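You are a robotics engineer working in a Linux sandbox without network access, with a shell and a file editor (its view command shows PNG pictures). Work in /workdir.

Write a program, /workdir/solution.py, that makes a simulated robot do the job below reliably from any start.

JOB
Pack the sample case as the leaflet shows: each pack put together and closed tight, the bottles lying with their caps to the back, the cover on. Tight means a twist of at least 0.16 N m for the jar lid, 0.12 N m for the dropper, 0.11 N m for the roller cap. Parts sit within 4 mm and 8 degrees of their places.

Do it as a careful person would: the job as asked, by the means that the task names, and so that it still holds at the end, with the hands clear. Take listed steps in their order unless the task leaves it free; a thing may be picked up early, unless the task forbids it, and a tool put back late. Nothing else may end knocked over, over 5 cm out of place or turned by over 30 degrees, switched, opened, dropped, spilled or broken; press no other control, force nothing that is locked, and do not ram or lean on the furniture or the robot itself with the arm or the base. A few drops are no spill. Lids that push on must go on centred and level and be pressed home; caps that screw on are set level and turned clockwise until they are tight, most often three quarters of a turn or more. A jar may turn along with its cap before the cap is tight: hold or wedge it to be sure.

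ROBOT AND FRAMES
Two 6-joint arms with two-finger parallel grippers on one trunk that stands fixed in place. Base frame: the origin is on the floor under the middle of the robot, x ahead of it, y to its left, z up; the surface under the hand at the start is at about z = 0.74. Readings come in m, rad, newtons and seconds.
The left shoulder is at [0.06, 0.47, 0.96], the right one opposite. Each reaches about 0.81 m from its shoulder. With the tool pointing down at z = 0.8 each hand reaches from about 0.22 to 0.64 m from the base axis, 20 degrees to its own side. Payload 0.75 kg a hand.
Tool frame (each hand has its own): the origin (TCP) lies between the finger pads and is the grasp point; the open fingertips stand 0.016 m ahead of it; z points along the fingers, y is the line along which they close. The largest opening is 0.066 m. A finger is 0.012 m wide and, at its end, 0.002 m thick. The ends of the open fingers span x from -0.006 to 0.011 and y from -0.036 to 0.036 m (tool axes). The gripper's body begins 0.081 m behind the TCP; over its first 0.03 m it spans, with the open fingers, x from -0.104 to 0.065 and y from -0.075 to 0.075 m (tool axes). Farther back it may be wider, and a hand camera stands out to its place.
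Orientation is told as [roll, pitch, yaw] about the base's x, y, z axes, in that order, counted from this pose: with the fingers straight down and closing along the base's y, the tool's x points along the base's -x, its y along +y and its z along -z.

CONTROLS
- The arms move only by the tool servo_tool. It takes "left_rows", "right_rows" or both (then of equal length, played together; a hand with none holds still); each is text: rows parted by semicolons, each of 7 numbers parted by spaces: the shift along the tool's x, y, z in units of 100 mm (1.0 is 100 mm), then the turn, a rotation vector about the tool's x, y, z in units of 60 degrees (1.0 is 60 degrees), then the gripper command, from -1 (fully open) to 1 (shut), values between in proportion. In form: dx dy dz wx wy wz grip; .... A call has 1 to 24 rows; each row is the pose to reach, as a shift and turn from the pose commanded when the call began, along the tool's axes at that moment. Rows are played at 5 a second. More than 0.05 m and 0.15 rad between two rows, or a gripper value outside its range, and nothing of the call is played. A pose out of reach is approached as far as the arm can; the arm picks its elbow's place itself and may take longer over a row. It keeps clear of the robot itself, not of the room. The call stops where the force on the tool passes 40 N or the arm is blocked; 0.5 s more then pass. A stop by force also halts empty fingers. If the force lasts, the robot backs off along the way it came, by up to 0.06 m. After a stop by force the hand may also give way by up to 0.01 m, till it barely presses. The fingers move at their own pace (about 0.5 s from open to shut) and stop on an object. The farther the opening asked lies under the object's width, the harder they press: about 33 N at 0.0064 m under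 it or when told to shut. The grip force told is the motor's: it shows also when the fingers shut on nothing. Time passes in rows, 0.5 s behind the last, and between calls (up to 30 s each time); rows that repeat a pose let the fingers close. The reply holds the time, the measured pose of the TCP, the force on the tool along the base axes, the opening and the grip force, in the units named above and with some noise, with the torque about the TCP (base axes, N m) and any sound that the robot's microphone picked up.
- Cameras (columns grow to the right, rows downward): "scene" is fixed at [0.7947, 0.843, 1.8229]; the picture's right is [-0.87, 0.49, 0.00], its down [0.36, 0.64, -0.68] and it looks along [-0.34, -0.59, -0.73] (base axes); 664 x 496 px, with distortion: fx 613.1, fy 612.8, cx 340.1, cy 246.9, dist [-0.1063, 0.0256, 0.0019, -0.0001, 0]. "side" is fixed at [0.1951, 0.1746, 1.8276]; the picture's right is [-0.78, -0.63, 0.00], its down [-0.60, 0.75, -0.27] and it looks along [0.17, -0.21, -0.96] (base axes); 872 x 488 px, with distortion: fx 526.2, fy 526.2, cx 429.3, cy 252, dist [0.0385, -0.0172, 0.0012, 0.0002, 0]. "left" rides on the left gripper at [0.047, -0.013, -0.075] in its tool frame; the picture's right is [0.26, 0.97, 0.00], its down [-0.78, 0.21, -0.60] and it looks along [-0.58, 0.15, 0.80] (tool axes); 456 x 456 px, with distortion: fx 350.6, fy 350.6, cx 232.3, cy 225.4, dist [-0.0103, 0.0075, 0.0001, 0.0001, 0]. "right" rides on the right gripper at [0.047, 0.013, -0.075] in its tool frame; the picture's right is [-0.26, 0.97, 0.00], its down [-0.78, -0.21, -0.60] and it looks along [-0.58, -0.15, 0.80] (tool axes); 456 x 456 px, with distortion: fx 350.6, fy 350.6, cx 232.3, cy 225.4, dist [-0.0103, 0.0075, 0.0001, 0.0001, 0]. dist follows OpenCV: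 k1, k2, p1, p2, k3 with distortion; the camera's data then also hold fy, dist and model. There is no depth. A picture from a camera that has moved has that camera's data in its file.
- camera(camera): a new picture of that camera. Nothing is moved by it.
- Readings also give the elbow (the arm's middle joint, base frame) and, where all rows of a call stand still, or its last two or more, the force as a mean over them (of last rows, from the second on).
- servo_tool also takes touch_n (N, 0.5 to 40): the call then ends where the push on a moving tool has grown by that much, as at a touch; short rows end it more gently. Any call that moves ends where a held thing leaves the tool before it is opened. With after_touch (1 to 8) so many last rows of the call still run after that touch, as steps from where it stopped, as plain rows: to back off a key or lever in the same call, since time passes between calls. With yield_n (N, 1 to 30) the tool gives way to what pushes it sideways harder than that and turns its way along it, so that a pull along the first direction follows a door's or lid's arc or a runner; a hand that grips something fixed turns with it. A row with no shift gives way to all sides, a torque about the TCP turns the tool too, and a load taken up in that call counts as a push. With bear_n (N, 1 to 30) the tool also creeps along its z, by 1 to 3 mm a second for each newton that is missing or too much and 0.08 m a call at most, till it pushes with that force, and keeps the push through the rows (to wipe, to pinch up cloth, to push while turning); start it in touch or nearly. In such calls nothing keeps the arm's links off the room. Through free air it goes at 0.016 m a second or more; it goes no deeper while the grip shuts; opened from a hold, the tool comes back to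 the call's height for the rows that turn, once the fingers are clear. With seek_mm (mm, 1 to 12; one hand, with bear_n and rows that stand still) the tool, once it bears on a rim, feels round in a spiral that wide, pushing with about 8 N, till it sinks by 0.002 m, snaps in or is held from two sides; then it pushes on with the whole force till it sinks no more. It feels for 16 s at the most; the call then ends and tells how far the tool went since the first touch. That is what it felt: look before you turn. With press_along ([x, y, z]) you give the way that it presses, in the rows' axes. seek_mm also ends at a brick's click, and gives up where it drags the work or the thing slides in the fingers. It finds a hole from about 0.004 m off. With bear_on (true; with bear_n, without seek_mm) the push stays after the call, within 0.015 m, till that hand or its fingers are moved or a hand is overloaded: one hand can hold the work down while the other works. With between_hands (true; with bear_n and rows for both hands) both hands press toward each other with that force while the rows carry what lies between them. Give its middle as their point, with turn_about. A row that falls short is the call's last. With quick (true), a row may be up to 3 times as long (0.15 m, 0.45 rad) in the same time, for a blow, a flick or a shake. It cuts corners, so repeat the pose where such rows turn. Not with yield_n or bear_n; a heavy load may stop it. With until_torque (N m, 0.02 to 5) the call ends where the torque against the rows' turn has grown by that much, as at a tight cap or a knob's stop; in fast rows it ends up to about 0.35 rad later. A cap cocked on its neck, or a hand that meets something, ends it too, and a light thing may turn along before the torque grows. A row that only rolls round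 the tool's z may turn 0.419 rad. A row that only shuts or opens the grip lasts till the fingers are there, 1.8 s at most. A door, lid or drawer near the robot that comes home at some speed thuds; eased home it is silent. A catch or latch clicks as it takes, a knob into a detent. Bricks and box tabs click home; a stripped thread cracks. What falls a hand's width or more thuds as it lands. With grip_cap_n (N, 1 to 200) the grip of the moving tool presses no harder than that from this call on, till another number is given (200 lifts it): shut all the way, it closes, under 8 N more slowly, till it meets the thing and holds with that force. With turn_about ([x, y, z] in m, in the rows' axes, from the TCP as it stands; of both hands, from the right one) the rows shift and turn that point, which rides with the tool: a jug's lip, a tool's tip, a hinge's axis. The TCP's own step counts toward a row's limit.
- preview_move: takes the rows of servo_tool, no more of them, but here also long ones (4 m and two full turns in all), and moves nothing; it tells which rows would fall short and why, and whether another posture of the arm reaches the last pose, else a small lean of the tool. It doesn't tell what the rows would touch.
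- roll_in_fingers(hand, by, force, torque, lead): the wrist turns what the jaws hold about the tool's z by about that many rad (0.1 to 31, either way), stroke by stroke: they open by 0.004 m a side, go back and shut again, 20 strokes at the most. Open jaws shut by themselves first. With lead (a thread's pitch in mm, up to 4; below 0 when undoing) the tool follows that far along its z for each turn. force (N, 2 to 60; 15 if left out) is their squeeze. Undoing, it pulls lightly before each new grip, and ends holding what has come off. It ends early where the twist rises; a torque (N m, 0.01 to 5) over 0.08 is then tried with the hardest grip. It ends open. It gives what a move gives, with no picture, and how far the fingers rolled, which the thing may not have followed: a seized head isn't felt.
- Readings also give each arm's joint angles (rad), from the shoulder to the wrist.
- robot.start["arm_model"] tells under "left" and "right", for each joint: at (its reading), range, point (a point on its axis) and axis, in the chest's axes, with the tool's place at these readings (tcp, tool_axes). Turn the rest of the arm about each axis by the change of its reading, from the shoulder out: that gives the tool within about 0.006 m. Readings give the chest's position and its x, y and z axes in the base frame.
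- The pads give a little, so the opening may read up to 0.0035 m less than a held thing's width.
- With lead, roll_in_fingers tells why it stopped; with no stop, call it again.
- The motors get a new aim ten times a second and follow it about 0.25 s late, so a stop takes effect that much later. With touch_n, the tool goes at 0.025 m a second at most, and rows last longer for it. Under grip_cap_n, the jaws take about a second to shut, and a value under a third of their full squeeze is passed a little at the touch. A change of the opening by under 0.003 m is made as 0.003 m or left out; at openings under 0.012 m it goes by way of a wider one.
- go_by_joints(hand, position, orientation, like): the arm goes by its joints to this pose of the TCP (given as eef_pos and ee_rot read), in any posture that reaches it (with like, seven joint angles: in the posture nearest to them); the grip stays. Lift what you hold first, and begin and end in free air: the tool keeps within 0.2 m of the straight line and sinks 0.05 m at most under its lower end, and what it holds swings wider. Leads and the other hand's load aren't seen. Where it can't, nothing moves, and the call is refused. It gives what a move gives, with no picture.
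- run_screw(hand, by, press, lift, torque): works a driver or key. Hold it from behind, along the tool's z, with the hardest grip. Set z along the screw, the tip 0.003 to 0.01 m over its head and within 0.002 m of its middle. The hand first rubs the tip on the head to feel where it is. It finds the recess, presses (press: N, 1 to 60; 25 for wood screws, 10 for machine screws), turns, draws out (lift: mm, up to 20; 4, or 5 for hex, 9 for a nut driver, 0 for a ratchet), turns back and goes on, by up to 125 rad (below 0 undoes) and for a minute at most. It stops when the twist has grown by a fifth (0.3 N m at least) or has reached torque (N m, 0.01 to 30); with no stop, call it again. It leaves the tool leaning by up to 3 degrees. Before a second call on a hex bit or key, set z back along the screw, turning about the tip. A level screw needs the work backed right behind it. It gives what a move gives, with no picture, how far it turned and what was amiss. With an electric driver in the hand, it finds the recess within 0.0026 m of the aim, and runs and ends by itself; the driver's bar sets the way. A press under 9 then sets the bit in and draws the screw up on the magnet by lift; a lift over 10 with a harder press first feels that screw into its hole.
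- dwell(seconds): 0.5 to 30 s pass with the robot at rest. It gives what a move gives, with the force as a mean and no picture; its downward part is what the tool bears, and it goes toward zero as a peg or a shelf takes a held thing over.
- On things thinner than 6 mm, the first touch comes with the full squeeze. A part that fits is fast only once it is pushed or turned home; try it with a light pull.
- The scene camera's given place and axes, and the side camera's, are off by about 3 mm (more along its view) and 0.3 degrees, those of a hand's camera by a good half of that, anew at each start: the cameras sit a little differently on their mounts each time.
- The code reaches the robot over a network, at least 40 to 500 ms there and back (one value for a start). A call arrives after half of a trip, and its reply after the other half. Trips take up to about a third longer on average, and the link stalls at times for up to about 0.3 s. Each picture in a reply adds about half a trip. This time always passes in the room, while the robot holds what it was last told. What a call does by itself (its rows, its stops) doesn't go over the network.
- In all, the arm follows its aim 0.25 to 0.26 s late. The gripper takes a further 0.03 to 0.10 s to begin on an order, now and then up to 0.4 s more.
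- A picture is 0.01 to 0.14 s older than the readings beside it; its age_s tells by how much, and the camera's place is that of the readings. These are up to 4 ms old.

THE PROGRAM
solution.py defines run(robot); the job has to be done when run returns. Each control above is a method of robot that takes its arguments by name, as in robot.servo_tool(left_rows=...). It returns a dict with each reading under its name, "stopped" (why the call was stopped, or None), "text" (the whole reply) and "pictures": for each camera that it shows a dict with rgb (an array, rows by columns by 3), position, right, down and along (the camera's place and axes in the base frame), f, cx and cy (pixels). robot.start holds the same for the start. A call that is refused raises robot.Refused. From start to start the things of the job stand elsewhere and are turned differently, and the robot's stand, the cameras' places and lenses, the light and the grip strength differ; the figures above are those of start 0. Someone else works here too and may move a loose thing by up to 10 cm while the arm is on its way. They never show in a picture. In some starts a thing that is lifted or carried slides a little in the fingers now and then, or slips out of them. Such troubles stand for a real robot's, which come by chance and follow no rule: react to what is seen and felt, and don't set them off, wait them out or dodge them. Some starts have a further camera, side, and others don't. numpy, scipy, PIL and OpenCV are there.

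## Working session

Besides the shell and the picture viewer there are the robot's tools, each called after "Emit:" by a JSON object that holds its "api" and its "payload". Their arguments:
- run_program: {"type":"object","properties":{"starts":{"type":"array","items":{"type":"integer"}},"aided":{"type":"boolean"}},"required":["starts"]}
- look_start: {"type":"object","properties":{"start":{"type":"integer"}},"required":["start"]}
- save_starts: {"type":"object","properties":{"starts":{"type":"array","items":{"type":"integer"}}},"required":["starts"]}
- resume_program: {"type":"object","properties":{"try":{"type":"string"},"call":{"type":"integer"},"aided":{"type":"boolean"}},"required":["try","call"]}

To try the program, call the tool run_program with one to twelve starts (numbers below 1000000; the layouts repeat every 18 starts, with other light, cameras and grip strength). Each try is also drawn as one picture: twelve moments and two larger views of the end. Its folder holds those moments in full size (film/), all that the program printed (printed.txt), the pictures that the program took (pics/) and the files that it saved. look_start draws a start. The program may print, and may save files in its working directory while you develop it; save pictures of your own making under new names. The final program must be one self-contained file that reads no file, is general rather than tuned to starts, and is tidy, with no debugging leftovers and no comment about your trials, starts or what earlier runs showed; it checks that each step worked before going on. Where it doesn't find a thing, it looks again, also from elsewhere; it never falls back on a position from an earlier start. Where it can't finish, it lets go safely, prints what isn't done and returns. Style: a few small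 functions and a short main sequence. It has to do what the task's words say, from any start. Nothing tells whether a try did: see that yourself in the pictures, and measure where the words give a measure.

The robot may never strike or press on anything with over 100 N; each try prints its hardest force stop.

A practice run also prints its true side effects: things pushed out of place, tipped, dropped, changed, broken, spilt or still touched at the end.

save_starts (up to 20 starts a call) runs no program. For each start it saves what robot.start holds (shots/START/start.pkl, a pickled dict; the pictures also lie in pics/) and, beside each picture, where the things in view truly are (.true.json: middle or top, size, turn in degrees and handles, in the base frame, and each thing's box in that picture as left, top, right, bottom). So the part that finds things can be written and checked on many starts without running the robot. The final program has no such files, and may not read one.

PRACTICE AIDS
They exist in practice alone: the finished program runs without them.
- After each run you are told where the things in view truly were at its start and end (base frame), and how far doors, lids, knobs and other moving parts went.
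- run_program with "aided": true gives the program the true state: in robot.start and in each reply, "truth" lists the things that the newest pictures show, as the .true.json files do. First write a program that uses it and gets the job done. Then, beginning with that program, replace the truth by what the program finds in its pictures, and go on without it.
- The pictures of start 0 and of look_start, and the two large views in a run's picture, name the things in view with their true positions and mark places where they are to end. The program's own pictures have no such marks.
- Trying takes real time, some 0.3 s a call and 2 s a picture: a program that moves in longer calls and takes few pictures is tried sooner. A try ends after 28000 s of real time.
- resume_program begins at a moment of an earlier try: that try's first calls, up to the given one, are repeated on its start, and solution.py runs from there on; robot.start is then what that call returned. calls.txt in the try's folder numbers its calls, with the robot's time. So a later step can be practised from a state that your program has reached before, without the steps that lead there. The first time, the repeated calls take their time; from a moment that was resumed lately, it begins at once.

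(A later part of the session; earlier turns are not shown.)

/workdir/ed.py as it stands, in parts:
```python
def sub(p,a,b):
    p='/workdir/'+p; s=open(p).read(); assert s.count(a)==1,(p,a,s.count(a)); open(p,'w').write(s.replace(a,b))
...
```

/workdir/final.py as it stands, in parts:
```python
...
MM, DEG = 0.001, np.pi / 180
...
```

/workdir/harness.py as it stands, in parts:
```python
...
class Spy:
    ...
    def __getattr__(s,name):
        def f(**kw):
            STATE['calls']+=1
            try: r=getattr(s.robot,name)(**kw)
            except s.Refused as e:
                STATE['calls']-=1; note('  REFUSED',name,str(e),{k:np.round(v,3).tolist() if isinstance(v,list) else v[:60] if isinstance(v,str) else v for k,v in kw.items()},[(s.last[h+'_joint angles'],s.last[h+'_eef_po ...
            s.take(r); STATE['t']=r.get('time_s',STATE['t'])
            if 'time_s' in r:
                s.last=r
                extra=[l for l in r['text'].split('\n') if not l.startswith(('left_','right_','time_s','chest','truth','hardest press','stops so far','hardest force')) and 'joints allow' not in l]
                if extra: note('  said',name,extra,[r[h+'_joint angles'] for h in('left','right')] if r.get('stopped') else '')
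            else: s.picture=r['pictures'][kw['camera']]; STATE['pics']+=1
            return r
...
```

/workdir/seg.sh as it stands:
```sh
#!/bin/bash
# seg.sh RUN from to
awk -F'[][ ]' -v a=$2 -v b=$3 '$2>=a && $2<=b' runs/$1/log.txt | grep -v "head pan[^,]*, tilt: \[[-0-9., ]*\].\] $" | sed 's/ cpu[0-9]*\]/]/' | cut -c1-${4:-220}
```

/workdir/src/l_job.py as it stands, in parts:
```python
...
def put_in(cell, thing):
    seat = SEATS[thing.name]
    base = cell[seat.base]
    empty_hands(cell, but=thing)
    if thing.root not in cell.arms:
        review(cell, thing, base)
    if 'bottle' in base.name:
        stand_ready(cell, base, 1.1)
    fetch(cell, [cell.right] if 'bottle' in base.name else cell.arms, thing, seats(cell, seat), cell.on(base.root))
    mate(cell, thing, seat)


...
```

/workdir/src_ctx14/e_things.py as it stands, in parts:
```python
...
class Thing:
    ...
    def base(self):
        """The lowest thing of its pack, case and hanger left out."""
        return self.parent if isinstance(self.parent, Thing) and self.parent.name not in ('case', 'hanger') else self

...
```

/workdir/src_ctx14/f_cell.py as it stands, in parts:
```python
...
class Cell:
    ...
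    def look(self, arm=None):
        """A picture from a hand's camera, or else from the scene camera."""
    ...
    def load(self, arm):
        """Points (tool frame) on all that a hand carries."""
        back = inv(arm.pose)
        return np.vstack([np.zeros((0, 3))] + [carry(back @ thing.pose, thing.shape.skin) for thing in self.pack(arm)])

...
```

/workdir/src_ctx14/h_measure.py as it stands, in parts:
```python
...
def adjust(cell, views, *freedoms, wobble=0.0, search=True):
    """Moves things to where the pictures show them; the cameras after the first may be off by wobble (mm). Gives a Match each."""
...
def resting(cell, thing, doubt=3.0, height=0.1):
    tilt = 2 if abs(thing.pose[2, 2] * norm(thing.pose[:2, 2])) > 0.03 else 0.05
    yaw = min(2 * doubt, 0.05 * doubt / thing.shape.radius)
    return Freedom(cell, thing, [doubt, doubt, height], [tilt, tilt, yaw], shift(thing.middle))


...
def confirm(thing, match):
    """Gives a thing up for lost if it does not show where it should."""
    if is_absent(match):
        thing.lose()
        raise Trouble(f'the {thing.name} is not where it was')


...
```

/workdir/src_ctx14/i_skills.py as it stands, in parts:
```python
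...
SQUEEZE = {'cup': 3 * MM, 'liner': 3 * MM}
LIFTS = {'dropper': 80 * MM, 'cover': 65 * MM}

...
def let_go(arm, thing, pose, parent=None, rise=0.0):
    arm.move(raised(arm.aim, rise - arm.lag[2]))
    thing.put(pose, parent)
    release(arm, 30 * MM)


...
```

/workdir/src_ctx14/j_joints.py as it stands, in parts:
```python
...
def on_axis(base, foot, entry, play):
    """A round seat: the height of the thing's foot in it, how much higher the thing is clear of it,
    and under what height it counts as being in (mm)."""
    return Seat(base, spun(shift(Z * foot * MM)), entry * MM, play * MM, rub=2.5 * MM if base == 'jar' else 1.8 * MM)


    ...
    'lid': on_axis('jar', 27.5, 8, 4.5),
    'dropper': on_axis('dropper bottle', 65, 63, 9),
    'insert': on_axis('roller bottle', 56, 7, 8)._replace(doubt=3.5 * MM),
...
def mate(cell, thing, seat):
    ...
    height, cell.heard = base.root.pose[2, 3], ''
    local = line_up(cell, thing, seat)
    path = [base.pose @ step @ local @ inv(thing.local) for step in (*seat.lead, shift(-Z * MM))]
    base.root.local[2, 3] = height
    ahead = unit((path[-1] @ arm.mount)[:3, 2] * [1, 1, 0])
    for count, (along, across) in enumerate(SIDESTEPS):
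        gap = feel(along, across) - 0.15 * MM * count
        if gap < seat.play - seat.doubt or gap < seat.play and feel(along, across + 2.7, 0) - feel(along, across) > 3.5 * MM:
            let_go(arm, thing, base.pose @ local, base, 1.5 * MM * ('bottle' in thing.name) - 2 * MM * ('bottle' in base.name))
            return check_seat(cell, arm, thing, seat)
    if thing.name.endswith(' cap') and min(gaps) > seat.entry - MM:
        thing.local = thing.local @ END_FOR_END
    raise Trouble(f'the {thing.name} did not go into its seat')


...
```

View /workdir/view/a.png

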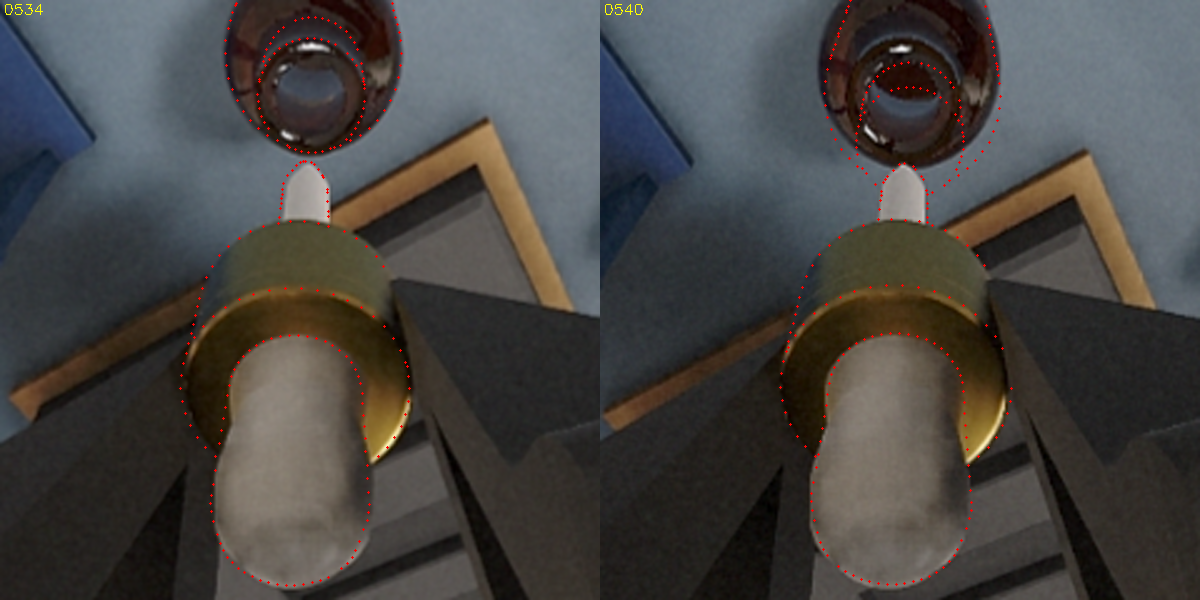

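```bash
cd /workdir; cat src/h_measure.py
```

```text
# ---------------------------------------------------------------- measuring things that are about where they should be

class Match(namedtuple('Match', 'share count')):
    """The share of an outline that lies on edges, and the number of its points in sight."""

    @property
    def evidence(self):
        return (self.share - 0.1) * self.count ** 0.5


Guess = namedtuple('Guess', 'evidence pose parent', defaults=[None])
CERTAIN = 3.5


def best_guess(guesses):
    return max(guesses, key=lambda guess: guess.evidence, default=Guess(0, None))


class Freedom:
    """How far a thing, with all that is on it, may be off: three shifts (mm) and three turns (degrees) in given axes."""

    def __init__(self, cell, thing, shifts, turns, axes):
        self.thing, self.spread = thing, np.r_[np.multiply(shifts, MM), np.multiply(turns, DEG)]
        self.parts = [(part, inv(thing.pose) @ part.pose) for part in cell.on(thing)]
        self.pivot = inv(thing.pose) @ axes

    def move(self, step):
        return self.pivot @ screw(step) @ inv(self.pivot)

    def sights(self, view):
        return [(Sight(view, part.shape, [part]), self.thing.seen(view), local) for part, local in self.parts]

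    def search(self, views, fine=MM):
        """The step, on a grid over the whole spread, with most of the outline on edges."""
        sizes = np.repeat([fine, 1.5 * fine / self.thing.shape.radius], 3)
        axes = [span(2.5 * spread, size) if spread > size else [0] for spread, size in zip(self.spread, sizes)]
        shifts, scored = grid(*axes[:3]), []
        for turned in grid(*axes[3:]):
            score = -0.5 * ((shifts / self.spread[:3]) ** 2).sum(1) - 0.5 * ((turned / self.spread[3:]) ** 2).sum()
            for sight, seen, local in (row for view in views for row in self.sights(view)):
                poses = np.repeat([seen @ self.move([0, 0, 0, *turned]) @ local], len(shifts), 0)
                outline = sight.outline(poses[0])
                poses[:, :3, 3] += shifts @ (seen @ self.pivot)[:3, :3].T
                score += sight.view.agreement(outline, poses, 1.2)
            scored.append((score.max(), *shifts[score.argmax()], *turned))
        return np.array(max(scored)[1:])


def adjust(cell, views, *freedoms, wobble=0.0, search=True):
    """Moves things to where the pictures show them; the cameras after the first may be off by wobble (mm). Gives a Match each."""
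    for view in views:
        cell.furnish(view)
    rows = [(i, len(freedoms) + k, *row) for i, freedom in enumerate(freedoms)
            for k, view in enumerate(views) for row in freedom.sights(view)]

    def place(x):
        x = x.reshape(-1, 6)
        moves = [freedom.move(step) for freedom, step in zip(freedoms, x)] + [screw(step) for step in x[len(freedoms):]]
        return [moves[k] @ seen @ moves[i] @ local for i, k, _, seen, local in rows]

    spread = [freedom.spread for freedom in freedoms] + [np.repeat([wobble * MM * (k > 0), 0], 3) for k in range(len(views))]
    first = [freedom.search(views[:1] if wobble else views) if search else np.zeros(6) for freedom in freedoms]
    reaches = (4, 4, 3, 2, 2, 2) if search else (7, 5, 4, 3, 2, 2)
    found = fit([row[2] for row in rows], place, np.ravel(spread), reaches, np.r_[np.ravel(first), [0] * 6 * len(views)], 8)
    for freedom, step in zip(freedoms, found.x.reshape(-1, 6)):
        freedom.thing.local = freedom.thing.local @ freedom.move(step)
    owners = np.array([row[0] for row in rows])
    counts = np.bincount(owners, found.count)
    matches = [Match(*pair) for pair in zip(np.bincount(owners, found.match) / np.maximum(counts, 20), counts)]
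    H.STATE.get('quiet') or note('  adjust', *[(f.thing.name, (x * [1e3, 1e3, 1e3, 57, 57, 57]).round(1).tolist(), round(float(s.share), 2)) for f, x, s in zip(freedoms, found.x.reshape(-1, 6), matches)], found.count)
    return matches


def resting(cell, thing, doubt=3.0, height=0.1):
    tilt = 2 if abs(thing.pose[2, 2] * norm(thing.pose[:2, 2])) > 0.03 else 0.05
    yaw = min(2 * doubt, 0.05 * doubt / thing.shape.radius)
    return Freedom(cell, thing, [doubt, doubt, height], [tilt, tilt, yaw], shift(thing.middle))


def in_hand(cell, thing, doubt=1.5):
    return Freedom(cell, thing, [doubt, 0.3, doubt], [1, 3 * doubt, 1], thing.root.pose @ shift(PADS))


def in_other_hand(cell, thing, doubt=2.5):
    return Freedom(cell, thing, [doubt] * 3, [doubt / 2] * 3, shift(thing.middle))


def is_absent(match):
    return match.share < 0.15 and match.count > 20


def confirm(thing, match):
    """Gives a thing up for lost if it does not show where it should."""
    if is_absent(match):
        thing.lose()
        raise Trouble(f'the {thing.name} is not where it was')


def shows_stem(view, insert):
    """Whether the end of the insert that faces the camera is plain, though its mirroring ball should be there."""
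    seen = insert.seen(view)
    disc = carry(seen, lathe((1, 17), (2.5, 17), (4, 17)) * MM)
    shades = sample(view.rgb, view.project(disc)).mean(1)
    facing = unit(seen[:3, 3]) @ seen[:3, 2] < -0.5 and not view.hidden(disc, [insert]).any()
    return facing and shades.std() < 0.15 * shades.mean()


def measure_held(cell, view, thing):
    """Measures how a thing lies in the hand, also if it has slid. Of the cover, the hand's camera sees too little."""
    start, tries = thing.local, []
    H.STATE['quiet'] = 1
    for doubt in () if thing.name == 'cover' else (1, 1.5, 4.5):
        thing.local = start
        adjust(cell, [view], in_hand(cell, thing, doubt), search=doubt > 1)
        match, = adjust(cell, [view], in_hand(cell, thing), search=False)
        tries.append(Guess(match.evidence - 0.1 * doubt, thing.local))
    thing.local = best_guess(tries).pose if tries else start
    H.STATE['quiet'] = 0
    note('  held', thing.name, np.array([t.evidence for t in tries]), tries and match.share, (small_step(shift(PADS), thing.local @ inv(start) @ shift(PADS)) * [1e3, 1e3, 1e3, 57, 57, 57]).round(1))
    if thing.name == 'insert' and shows_stem(view, thing):
        thing.local = thing.local @ shift(Z * 24 * MM) @ turn(X * np.pi)
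        raise Trouble('the insert is held upside down')
```

```bash
cd /workdir; ./seg.sh 059_start225 1290 1345 190 | grep -v "  adjust" | head -30; echo; ./seg.sh 059_start236 845 900 190 | grep -v "  adjust" | head -30; echo;  ./seg.sh 059_start237 1085 1190 190 | grep -v "  adjust" | head -40
```

```text
[1290 2134s]   held roller bottle [6.44, 6.24, 1.14] 0.251 [0.4, 1.0, 0.8, -0.2, 0.3, -0.3]
[1295 2146s]   held roller bottle [8.04, 8.0, 1.1] 0.247 [-0.3, 0.3, -0.4, 0.0, 0.5, 0.3]
[1303 2165s]     true? roller bottle d=[1.2, 1.6, 1.1] tilt 90/90 yaw -0/-90 case d=[2.2, 3.1, 0.2] tilt 0/0
[1308 2172s]     lowered [-0.2, -0.4, -0.6, -2.2] [-0.05, 0.75, -2.12] tips 29.054 over 2.117
[1310 2174s]     lowered [-2.1, -0.2] [2.45, -0.35, -0.06] tips 27.041 over 0.06
[1313 2176s]     lowered [-0.1, -1.3, -1.9] [0.46, -1.39, -3.74] tips 20.736 over 3.74
[1324 2192s] seated? roller bottle 2.434 3.584
[1324 2192s]     true? roller bottle d=[0.8, 2.0, 5.4] tilt 97/90 yaw 1/-90
[1324 2192s] TROUBLE the roller bottle does not seem to be in its seat
[1328 2197s] == put_in_roller_bottle
[1334 2206s] grasp roller bottle right 1.277 [1.03, 0.79, -0.4, -0.42, 0.98, -1.95]
[1337 2209s]     true? roller bottle d=[0.6, 1.9, 5.5] tilt 95/90 yaw 1/-90
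[1341 2214s]   closed on roller bottle 18.2 [-1.64, -0.81, -0.77]
[1344 2216s]   held roller bottle [1.81, 5.53, 5.21] 0.65 [0.7, -0.5, 3.2, -0.1, 6.2, 0.7]

[848 1536s]   held roller bottle [6.39, 6.34, 6.04] 0.659 [0.0, 0.0, -0.1, 0.1, 0.1, 0.0]
[853 1541s]     lowered [0.6, -1.3] [-1.49, -0.55, -5.12] tips 30.853 over 5.117
[856 1544s] grasp roller cap right 1.233 [0.25, 0.99, -0.74, 0.31, 1.48, -2.03]
[861 1554s]     true? roller cap d=[1.4, -4.9, 0.0] tilt 90/90 yaw -52/128
[865 1559s]   closed on roller cap 19.1 [-0.46, -0.72, -0.2]
[868 1562s]   held roller cap [4.4, 4.31, 3.95] 0.595 [0.4, -0.3, -2.8, 0.1, -0.8, 0.2]
[868 1562s] TROUBLE found no way to set the roller cap down
[871 1566s] == put_in_roller_cap
[871 1566s] stand_ready roller bottle 1.916
[871 1566s] meeting 7999 0.0 None None
[871 1566s] meeting 1558 1.389 [0.6, 0.87, -0.34, 1.81, 1.58, 2.26] [-1.4, 0.71, -0.14, 1.55, 1.53, 1.41]
[876 1609s]   held roller cap [4.82, 4.79, 4.5] 0.657 [0.5, -0.6, 1.0, -0.3, 0.6, -0.2]
[885 1624s]   closed on roller cap 19.1 [-1.05, 0.66, 2.36]
[889 1628s]   held roller cap [4.52, 4.39, 4.06] 0.497 [-0.0, -0.3, -0.1, -0.1, -1.0, -0.1]
[889 1628s] meeting 3 1.794 [-0.81, 0.76, 0.34, -2.6, 1.62, -2.45] [0.61, 0.3, 0.37, 1.54, 1.01, 1.73]
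[898 1658s]   held roller cap [4.96, 4.93, 4.54] 0.541 [0.4, 0.4, -0.8, -0.3, -0.2, 0.2]

[1090 1878s]     true? perfume bottle d=[-0.9, 4.9, 0.0] tilt 0/0
[1094 1883s]   closed on perfume bottle 39.1 [-0.16, -0.42, 0.05]
[1097 1885s]   held perfume bottle [4.52, 5.02, 4.71] 0.465 [0.8, 0.4, -0.4, -0.6, 0.3, 0.0]
[1102 1895s]   held perfume bottle [5.65, 5.31, 5.11] 0.498 [-1.8, -0.3, 1.0, -0.2, -0.1, 0.2]
[1108 1901s]     lowered [-0.8, -0.4] [-1.41, -0.4, -3.9] tips 5.892 over 3.901
[1111 1904s] grasp perfume bottle right 1.769 [0.46, 0.68, -0.14, 0.35, 1.22, 1.0]
[1115 1910s]     true? perfume bottle d=[-2.3, 4.2, -0.5] tilt 90/90 yaw 138/49
[1119 1915s]   closed on perfume bottle 39.1 [-0.14, 0.06, 0.2]
[1120 1917s]   said servo_tool ['stopped in row 3 (right hand): the held thing left the tool; the commanded pose is now the measured one'] [[0.218, -0.456, 0.0, 2.04, 0.0, 1.553, 0.216], [0.
[1120 1917s] TROUBLE the perfume bottle slipped out of the right hand
[1158 1976s] found perfume bottle [12.04, 12.32, 9.61, 8.97] 14.535
[1158 1976s]     true? perfume bottle d=[-2.9, 3.7, -0.3] tilt 90/90 yaw 138/49
[1158 1976s] == put_in_perfume_bottle
[1165 1988s] grasp perfume bottle right 1.769 [0.46, 0.67, -0.12, 0.36, 1.21, 1.01]
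[1169 1997s]     true? perfume bottle d=[-3.2, 3.7, -0.3] tilt 90/90 yaw 138/49
[1173 2002s]   closed on perfume bottle 39.1 [0.51, -0.12, 0.57]
[1176 2004s]   held perfume bottle [3.56, 4.25, 3.96] 0.482 [-0.0, -0.3, -0.8, 0.8, -0.9, -0.4]
[1182 2017s]   held perfume bottle [1.65, 3.31, 3.44] 0.462 [0.2, 0.3, 7.0, 0.1, -3.9, -0.2]
[1190 2036s]     true? perfume bottle d=[-1.1, 2.6, -0.3] tilt 87/86 yaw -0/-89 case d=[-0.3, 2.2, -0.7] tilt 0/0
```

```bash
cd /workdir; python3 - <<'EOF'
from ed import *
p='src/j_joints.py'
sub(p,"on_axis('dropper bottle', 65, 63, 9)","on_axis('dropper bottle', 65, 66, 9)")
sub(p,'''            let_go(arm, thing, base.pose @ local, base, 1.5''','''            if 'bottle' in base.name:
                confirm(base, *adjust(cell, [cell.look(arm)], resting(cell, base)))
            let_go(arm, thing, base.pose @ local, base, 1.5''')
sub('src/i_skills.py',"LIFTS = {'dropper': 80 * MM,","LIFTS = {'dropper': 82 * MM,")
sub('harness.py',"'hardest force')) and","'hardest force','head pan')) and")
EOF
python3 build.py; timeout 500 python3 dry.py 2 14 2>&1 | tail -5; python3 pv.py 2>&1 | tail -3; ls runs/059_start225/pics | head -5; grep -n "def look" -A22 src/f_cell.py
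```

```text
used once: ['__getitem__']
2304 lines; over 130: 0 longest 130
2 0 OK calls 660 cpu 43 reloc ['dropper bottle 1.577', 'insert 1.416', 'roller cap 0.3 None', 'roller cap 0.3 None', 'roller bottle 1.655', 'roller cap 1.517', 'perfume bottle 0.3 None', 'perfume bottle 1.522', 'compact 1.893'] low [] meet 5 []
14 0 OK calls 550 cpu 25 reloc ['perfume bottle 0.3 None', 'perfume bottle 1.415'] low [] meet 5 []
    fs=[f for f in sorted(glob.glob(f'runs/{sys.argv[1]}/pics/*.png'),key=num) if int(sys.argv[2])<=num(f)<=int(sys.argv[3])][:int(sys.argv[6]) if len(sys.argv)>6 else 99]
                                            ~~~~~~~~^^^
IndexError: list index out of range
000_left.json
000_left.png
000_right.json
000_right.png
000_scene.json
57:    def look(self, arm=None):
58-        """A picture from a hand's camera, or else from the scene camera."""
59-        self.call('dwell', seconds=0.5)
60-        self.check_holds()
61-        name = arm.name if arm else 'scene'
62-        view = View(self.call('camera', camera=name)['pictures'][name])
63-        view.arm, view.hands = arm, {hand: (hand.pose, hand.opening) for hand in self.arms}
64-        if arm:
65-            view.q, view.rest = arm.q, inv(arm.shoulder @ links(arm.q)[2] @ CAMERA[arm.side]) @ view.told
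66-            view.pose = arm.pose @ CAMERA[arm.side] @ view.rest @ screw(arm.errors[12:])
67-        self.furnish(view)
68-        return view
69-
70-    def furnish(self, view):
71-        """Tells a view all that is known to stand in its way."""
72-        view.blockers = [(thing, thing.shape, thing.seen(view), 0.5 * MM) for thing in self.known()
73-                         if not thing.shape.clear and thing.name != 'board']
74-        for hand, (pose, opening) in view.hands.items():
75-            tool, margin = (inv(hand.mount), 0.7 * MM) if hand is view.arm else (inv(view.pose) @ pose, 2 * MM)
76-            view.blockers += [((hand, k), shape, tool @ at, margin) for k, (shape, at) in enumerate(hand.pieces(opening))]
77-            view.blockers += [] if hand is view.arm else [(hand, PALM, tool, margin)]
78-
79-    def load(self, arm):
```

```bash
cd /workdir; cat runs/059_start225/pics/000_scene.json | tr -d '\n ' | cut -c1-500; echo; ls runs/059_start225/pics | head -12 | tr '\n' ' '; head -12 runs/059_start225/log.txt | cut -c1-150; python3 - <<'EOF'
import glob,json
for f in sorted(glob.glob('runs/05[4-9]*/pics/000_scene.json')):
    j=json.load(open(f)); print(f[5:17],[round(x,2) for x in j['position']],round(j['f']),end=' | ')
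EOF
```

```text
{"position":[-0.1393,0.0025,1.4907],"right":[0.0372,-0.9993,0.0],"down":[-0.8566,-0.0319,-0.515],"along":[0.5147,0.0191,-0.8572],"f":361.9,"cx":340.1,"cy":246.9,"fy":361.7,"dist":[-0.1063,0.0256,0.0019,-0.0001,0],"model":"radial","age_s":0.092}

000_left.json 000_left.png 000_right.json 000_right.png 000_scene.json 000_scene.png 000_side.json 000_side.png 007_scene.json 007_scene.png 013_left.json 013_left.png [1 1s cpu1]   said go_by_joints ['head pan, tilt: [0.037, 1.03]'] 
[2 2s cpu1]   said go_by_joints ['head pan, tilt: [0.037, 1.03]'] 
[3 4s cpu1]   said servo_tool ['head pan, tilt: [0.037, 1.03]'] 
[4 8s cpu1]   said servo_tool ['head pan, tilt: [0.037, 1.03]'] 
[5 9s cpu1]   said dwell ['head pan, tilt: [0.037, 1.03]'] 
[6 9s cpu2]   adjust ('board', [-1.4, -0.8, -0.0, -0.0, 0.0, 0.1], 0.71) [398]
[6 9s cpu3]   adjust ('case', [0.6, -0.7, 0.0, 0.0, 0.0, -0.0], 0.72) [289]
[6 9s cpu4]   adjust ('leaflet', [1.1, -0.8, -0.0, -0.0, -0.0, 0.0], 0.81) [177]
[7 14s cpu5]   said servo_tool ['head pan, tilt: [0.037, 1.03]'] 
[8 18s cpu5]   said servo_tool ['head pan, tilt: [0.037, 1.03]'] 
[9 19s cpu5]   said dwell ['head pan, tilt: [0.037, 1.03]'] 
[11 21s cpu5]   said servo_tool ['head pan, tilt: [0.037, 1.03]'] 
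055_start127 [1.01, 0.24, 1.65] 527 | 055_start129 [-0.22, -0.49, 1.38] 594 | 055_start131 [1.03, 0.44, 1.47] 516 | 055_start132 [0.85, -0.36, 1.7] 462 | 055_start133 [0.9, 0.55, 1.55] 489 | 055_start135 [-0.3, 0.71, 1.93] 613 | 055_start136 [0.96, 0.39, 1.61] 508 | 055_start137 [0.91, -0.07, 1.72] 547 | 055_start138 [0.98, -0.36, 1.61] 427 | 055_start139 [0.93, 0.51, 1.54] 518 | 055_start141 [0.98, 0.46, 1.52] 500 | 056_start200 [0.96, -0.03, 1.65] 508 | 056_start201 [0.95, -0.49, 1.46] 504 | 056_start202 [1.0, -0.43, 1.5] 501 | 056_start203 [0.95, 0.29, 1.65] 530 | 056_start204 [0.18, 0.82, 1.4] 459 | 056_start205 [0.86, -0.44, 1.74] 518 | 056_start206 [0.17, 0.78, 1.44] 465 | 056_start207 [0.87, -0.32, 1.73] 570 | 056_start208 [0.87, 0.28, 1.73] 490 | 056_start209 [0.76, -0.51, 1.62] 456 | 056_start210 [0.16, 0.86, 1.41] 487 | 058_start211 [0.88, -0.46, 1.65] 520 | 058_start212 [1.0, -0.27, 1.68] 531 | 058_start213 [0.98, -0.07, 1.72] 557 | 058_start214 [0.92, 0.55, 1.5] 524 | 058_start215 [0.26, 0.82, 1.49] 459 | 058_start216 [0.98, -0.26, 1.61] 513 | 058_start217 [1.0, -0.33, 1.66] 539 | 058_start218 [0.9, 0.98, 1.62] 613 | 058_start219 [0.87, 0.64, 1.52] 509 | 058_start220 [0.22, 0.78, 1.5] 454 | 058_start221 [0.9, 0.58, 1.47] 506 | 059_start222 [0.86, 0.59, 1.58] 513 | 059_start223 [-0.13, 0.53, 2.04] 613 | 059_start224 [0.05, -0.46, 1.73] 552 | 059_start225 [-0.14, 0.0, 1.49] 362 | 059_start226 [1.03, -0.2, 1.69] 521 | 059_start230 [1.02, 0.59, 1.41] 488 | 059_start231 [0.86, 0.84, 1.8] 613 | 059_start233 [0.3, 0.88, 1.4] 484 | 059_start236 [0.76, 0.7, 1.46] 526 | 059_start237 [0.77, 0.55, 1.66] 478 | 059_start238 [0.82, -0.41, 1.66] 442 | 
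```

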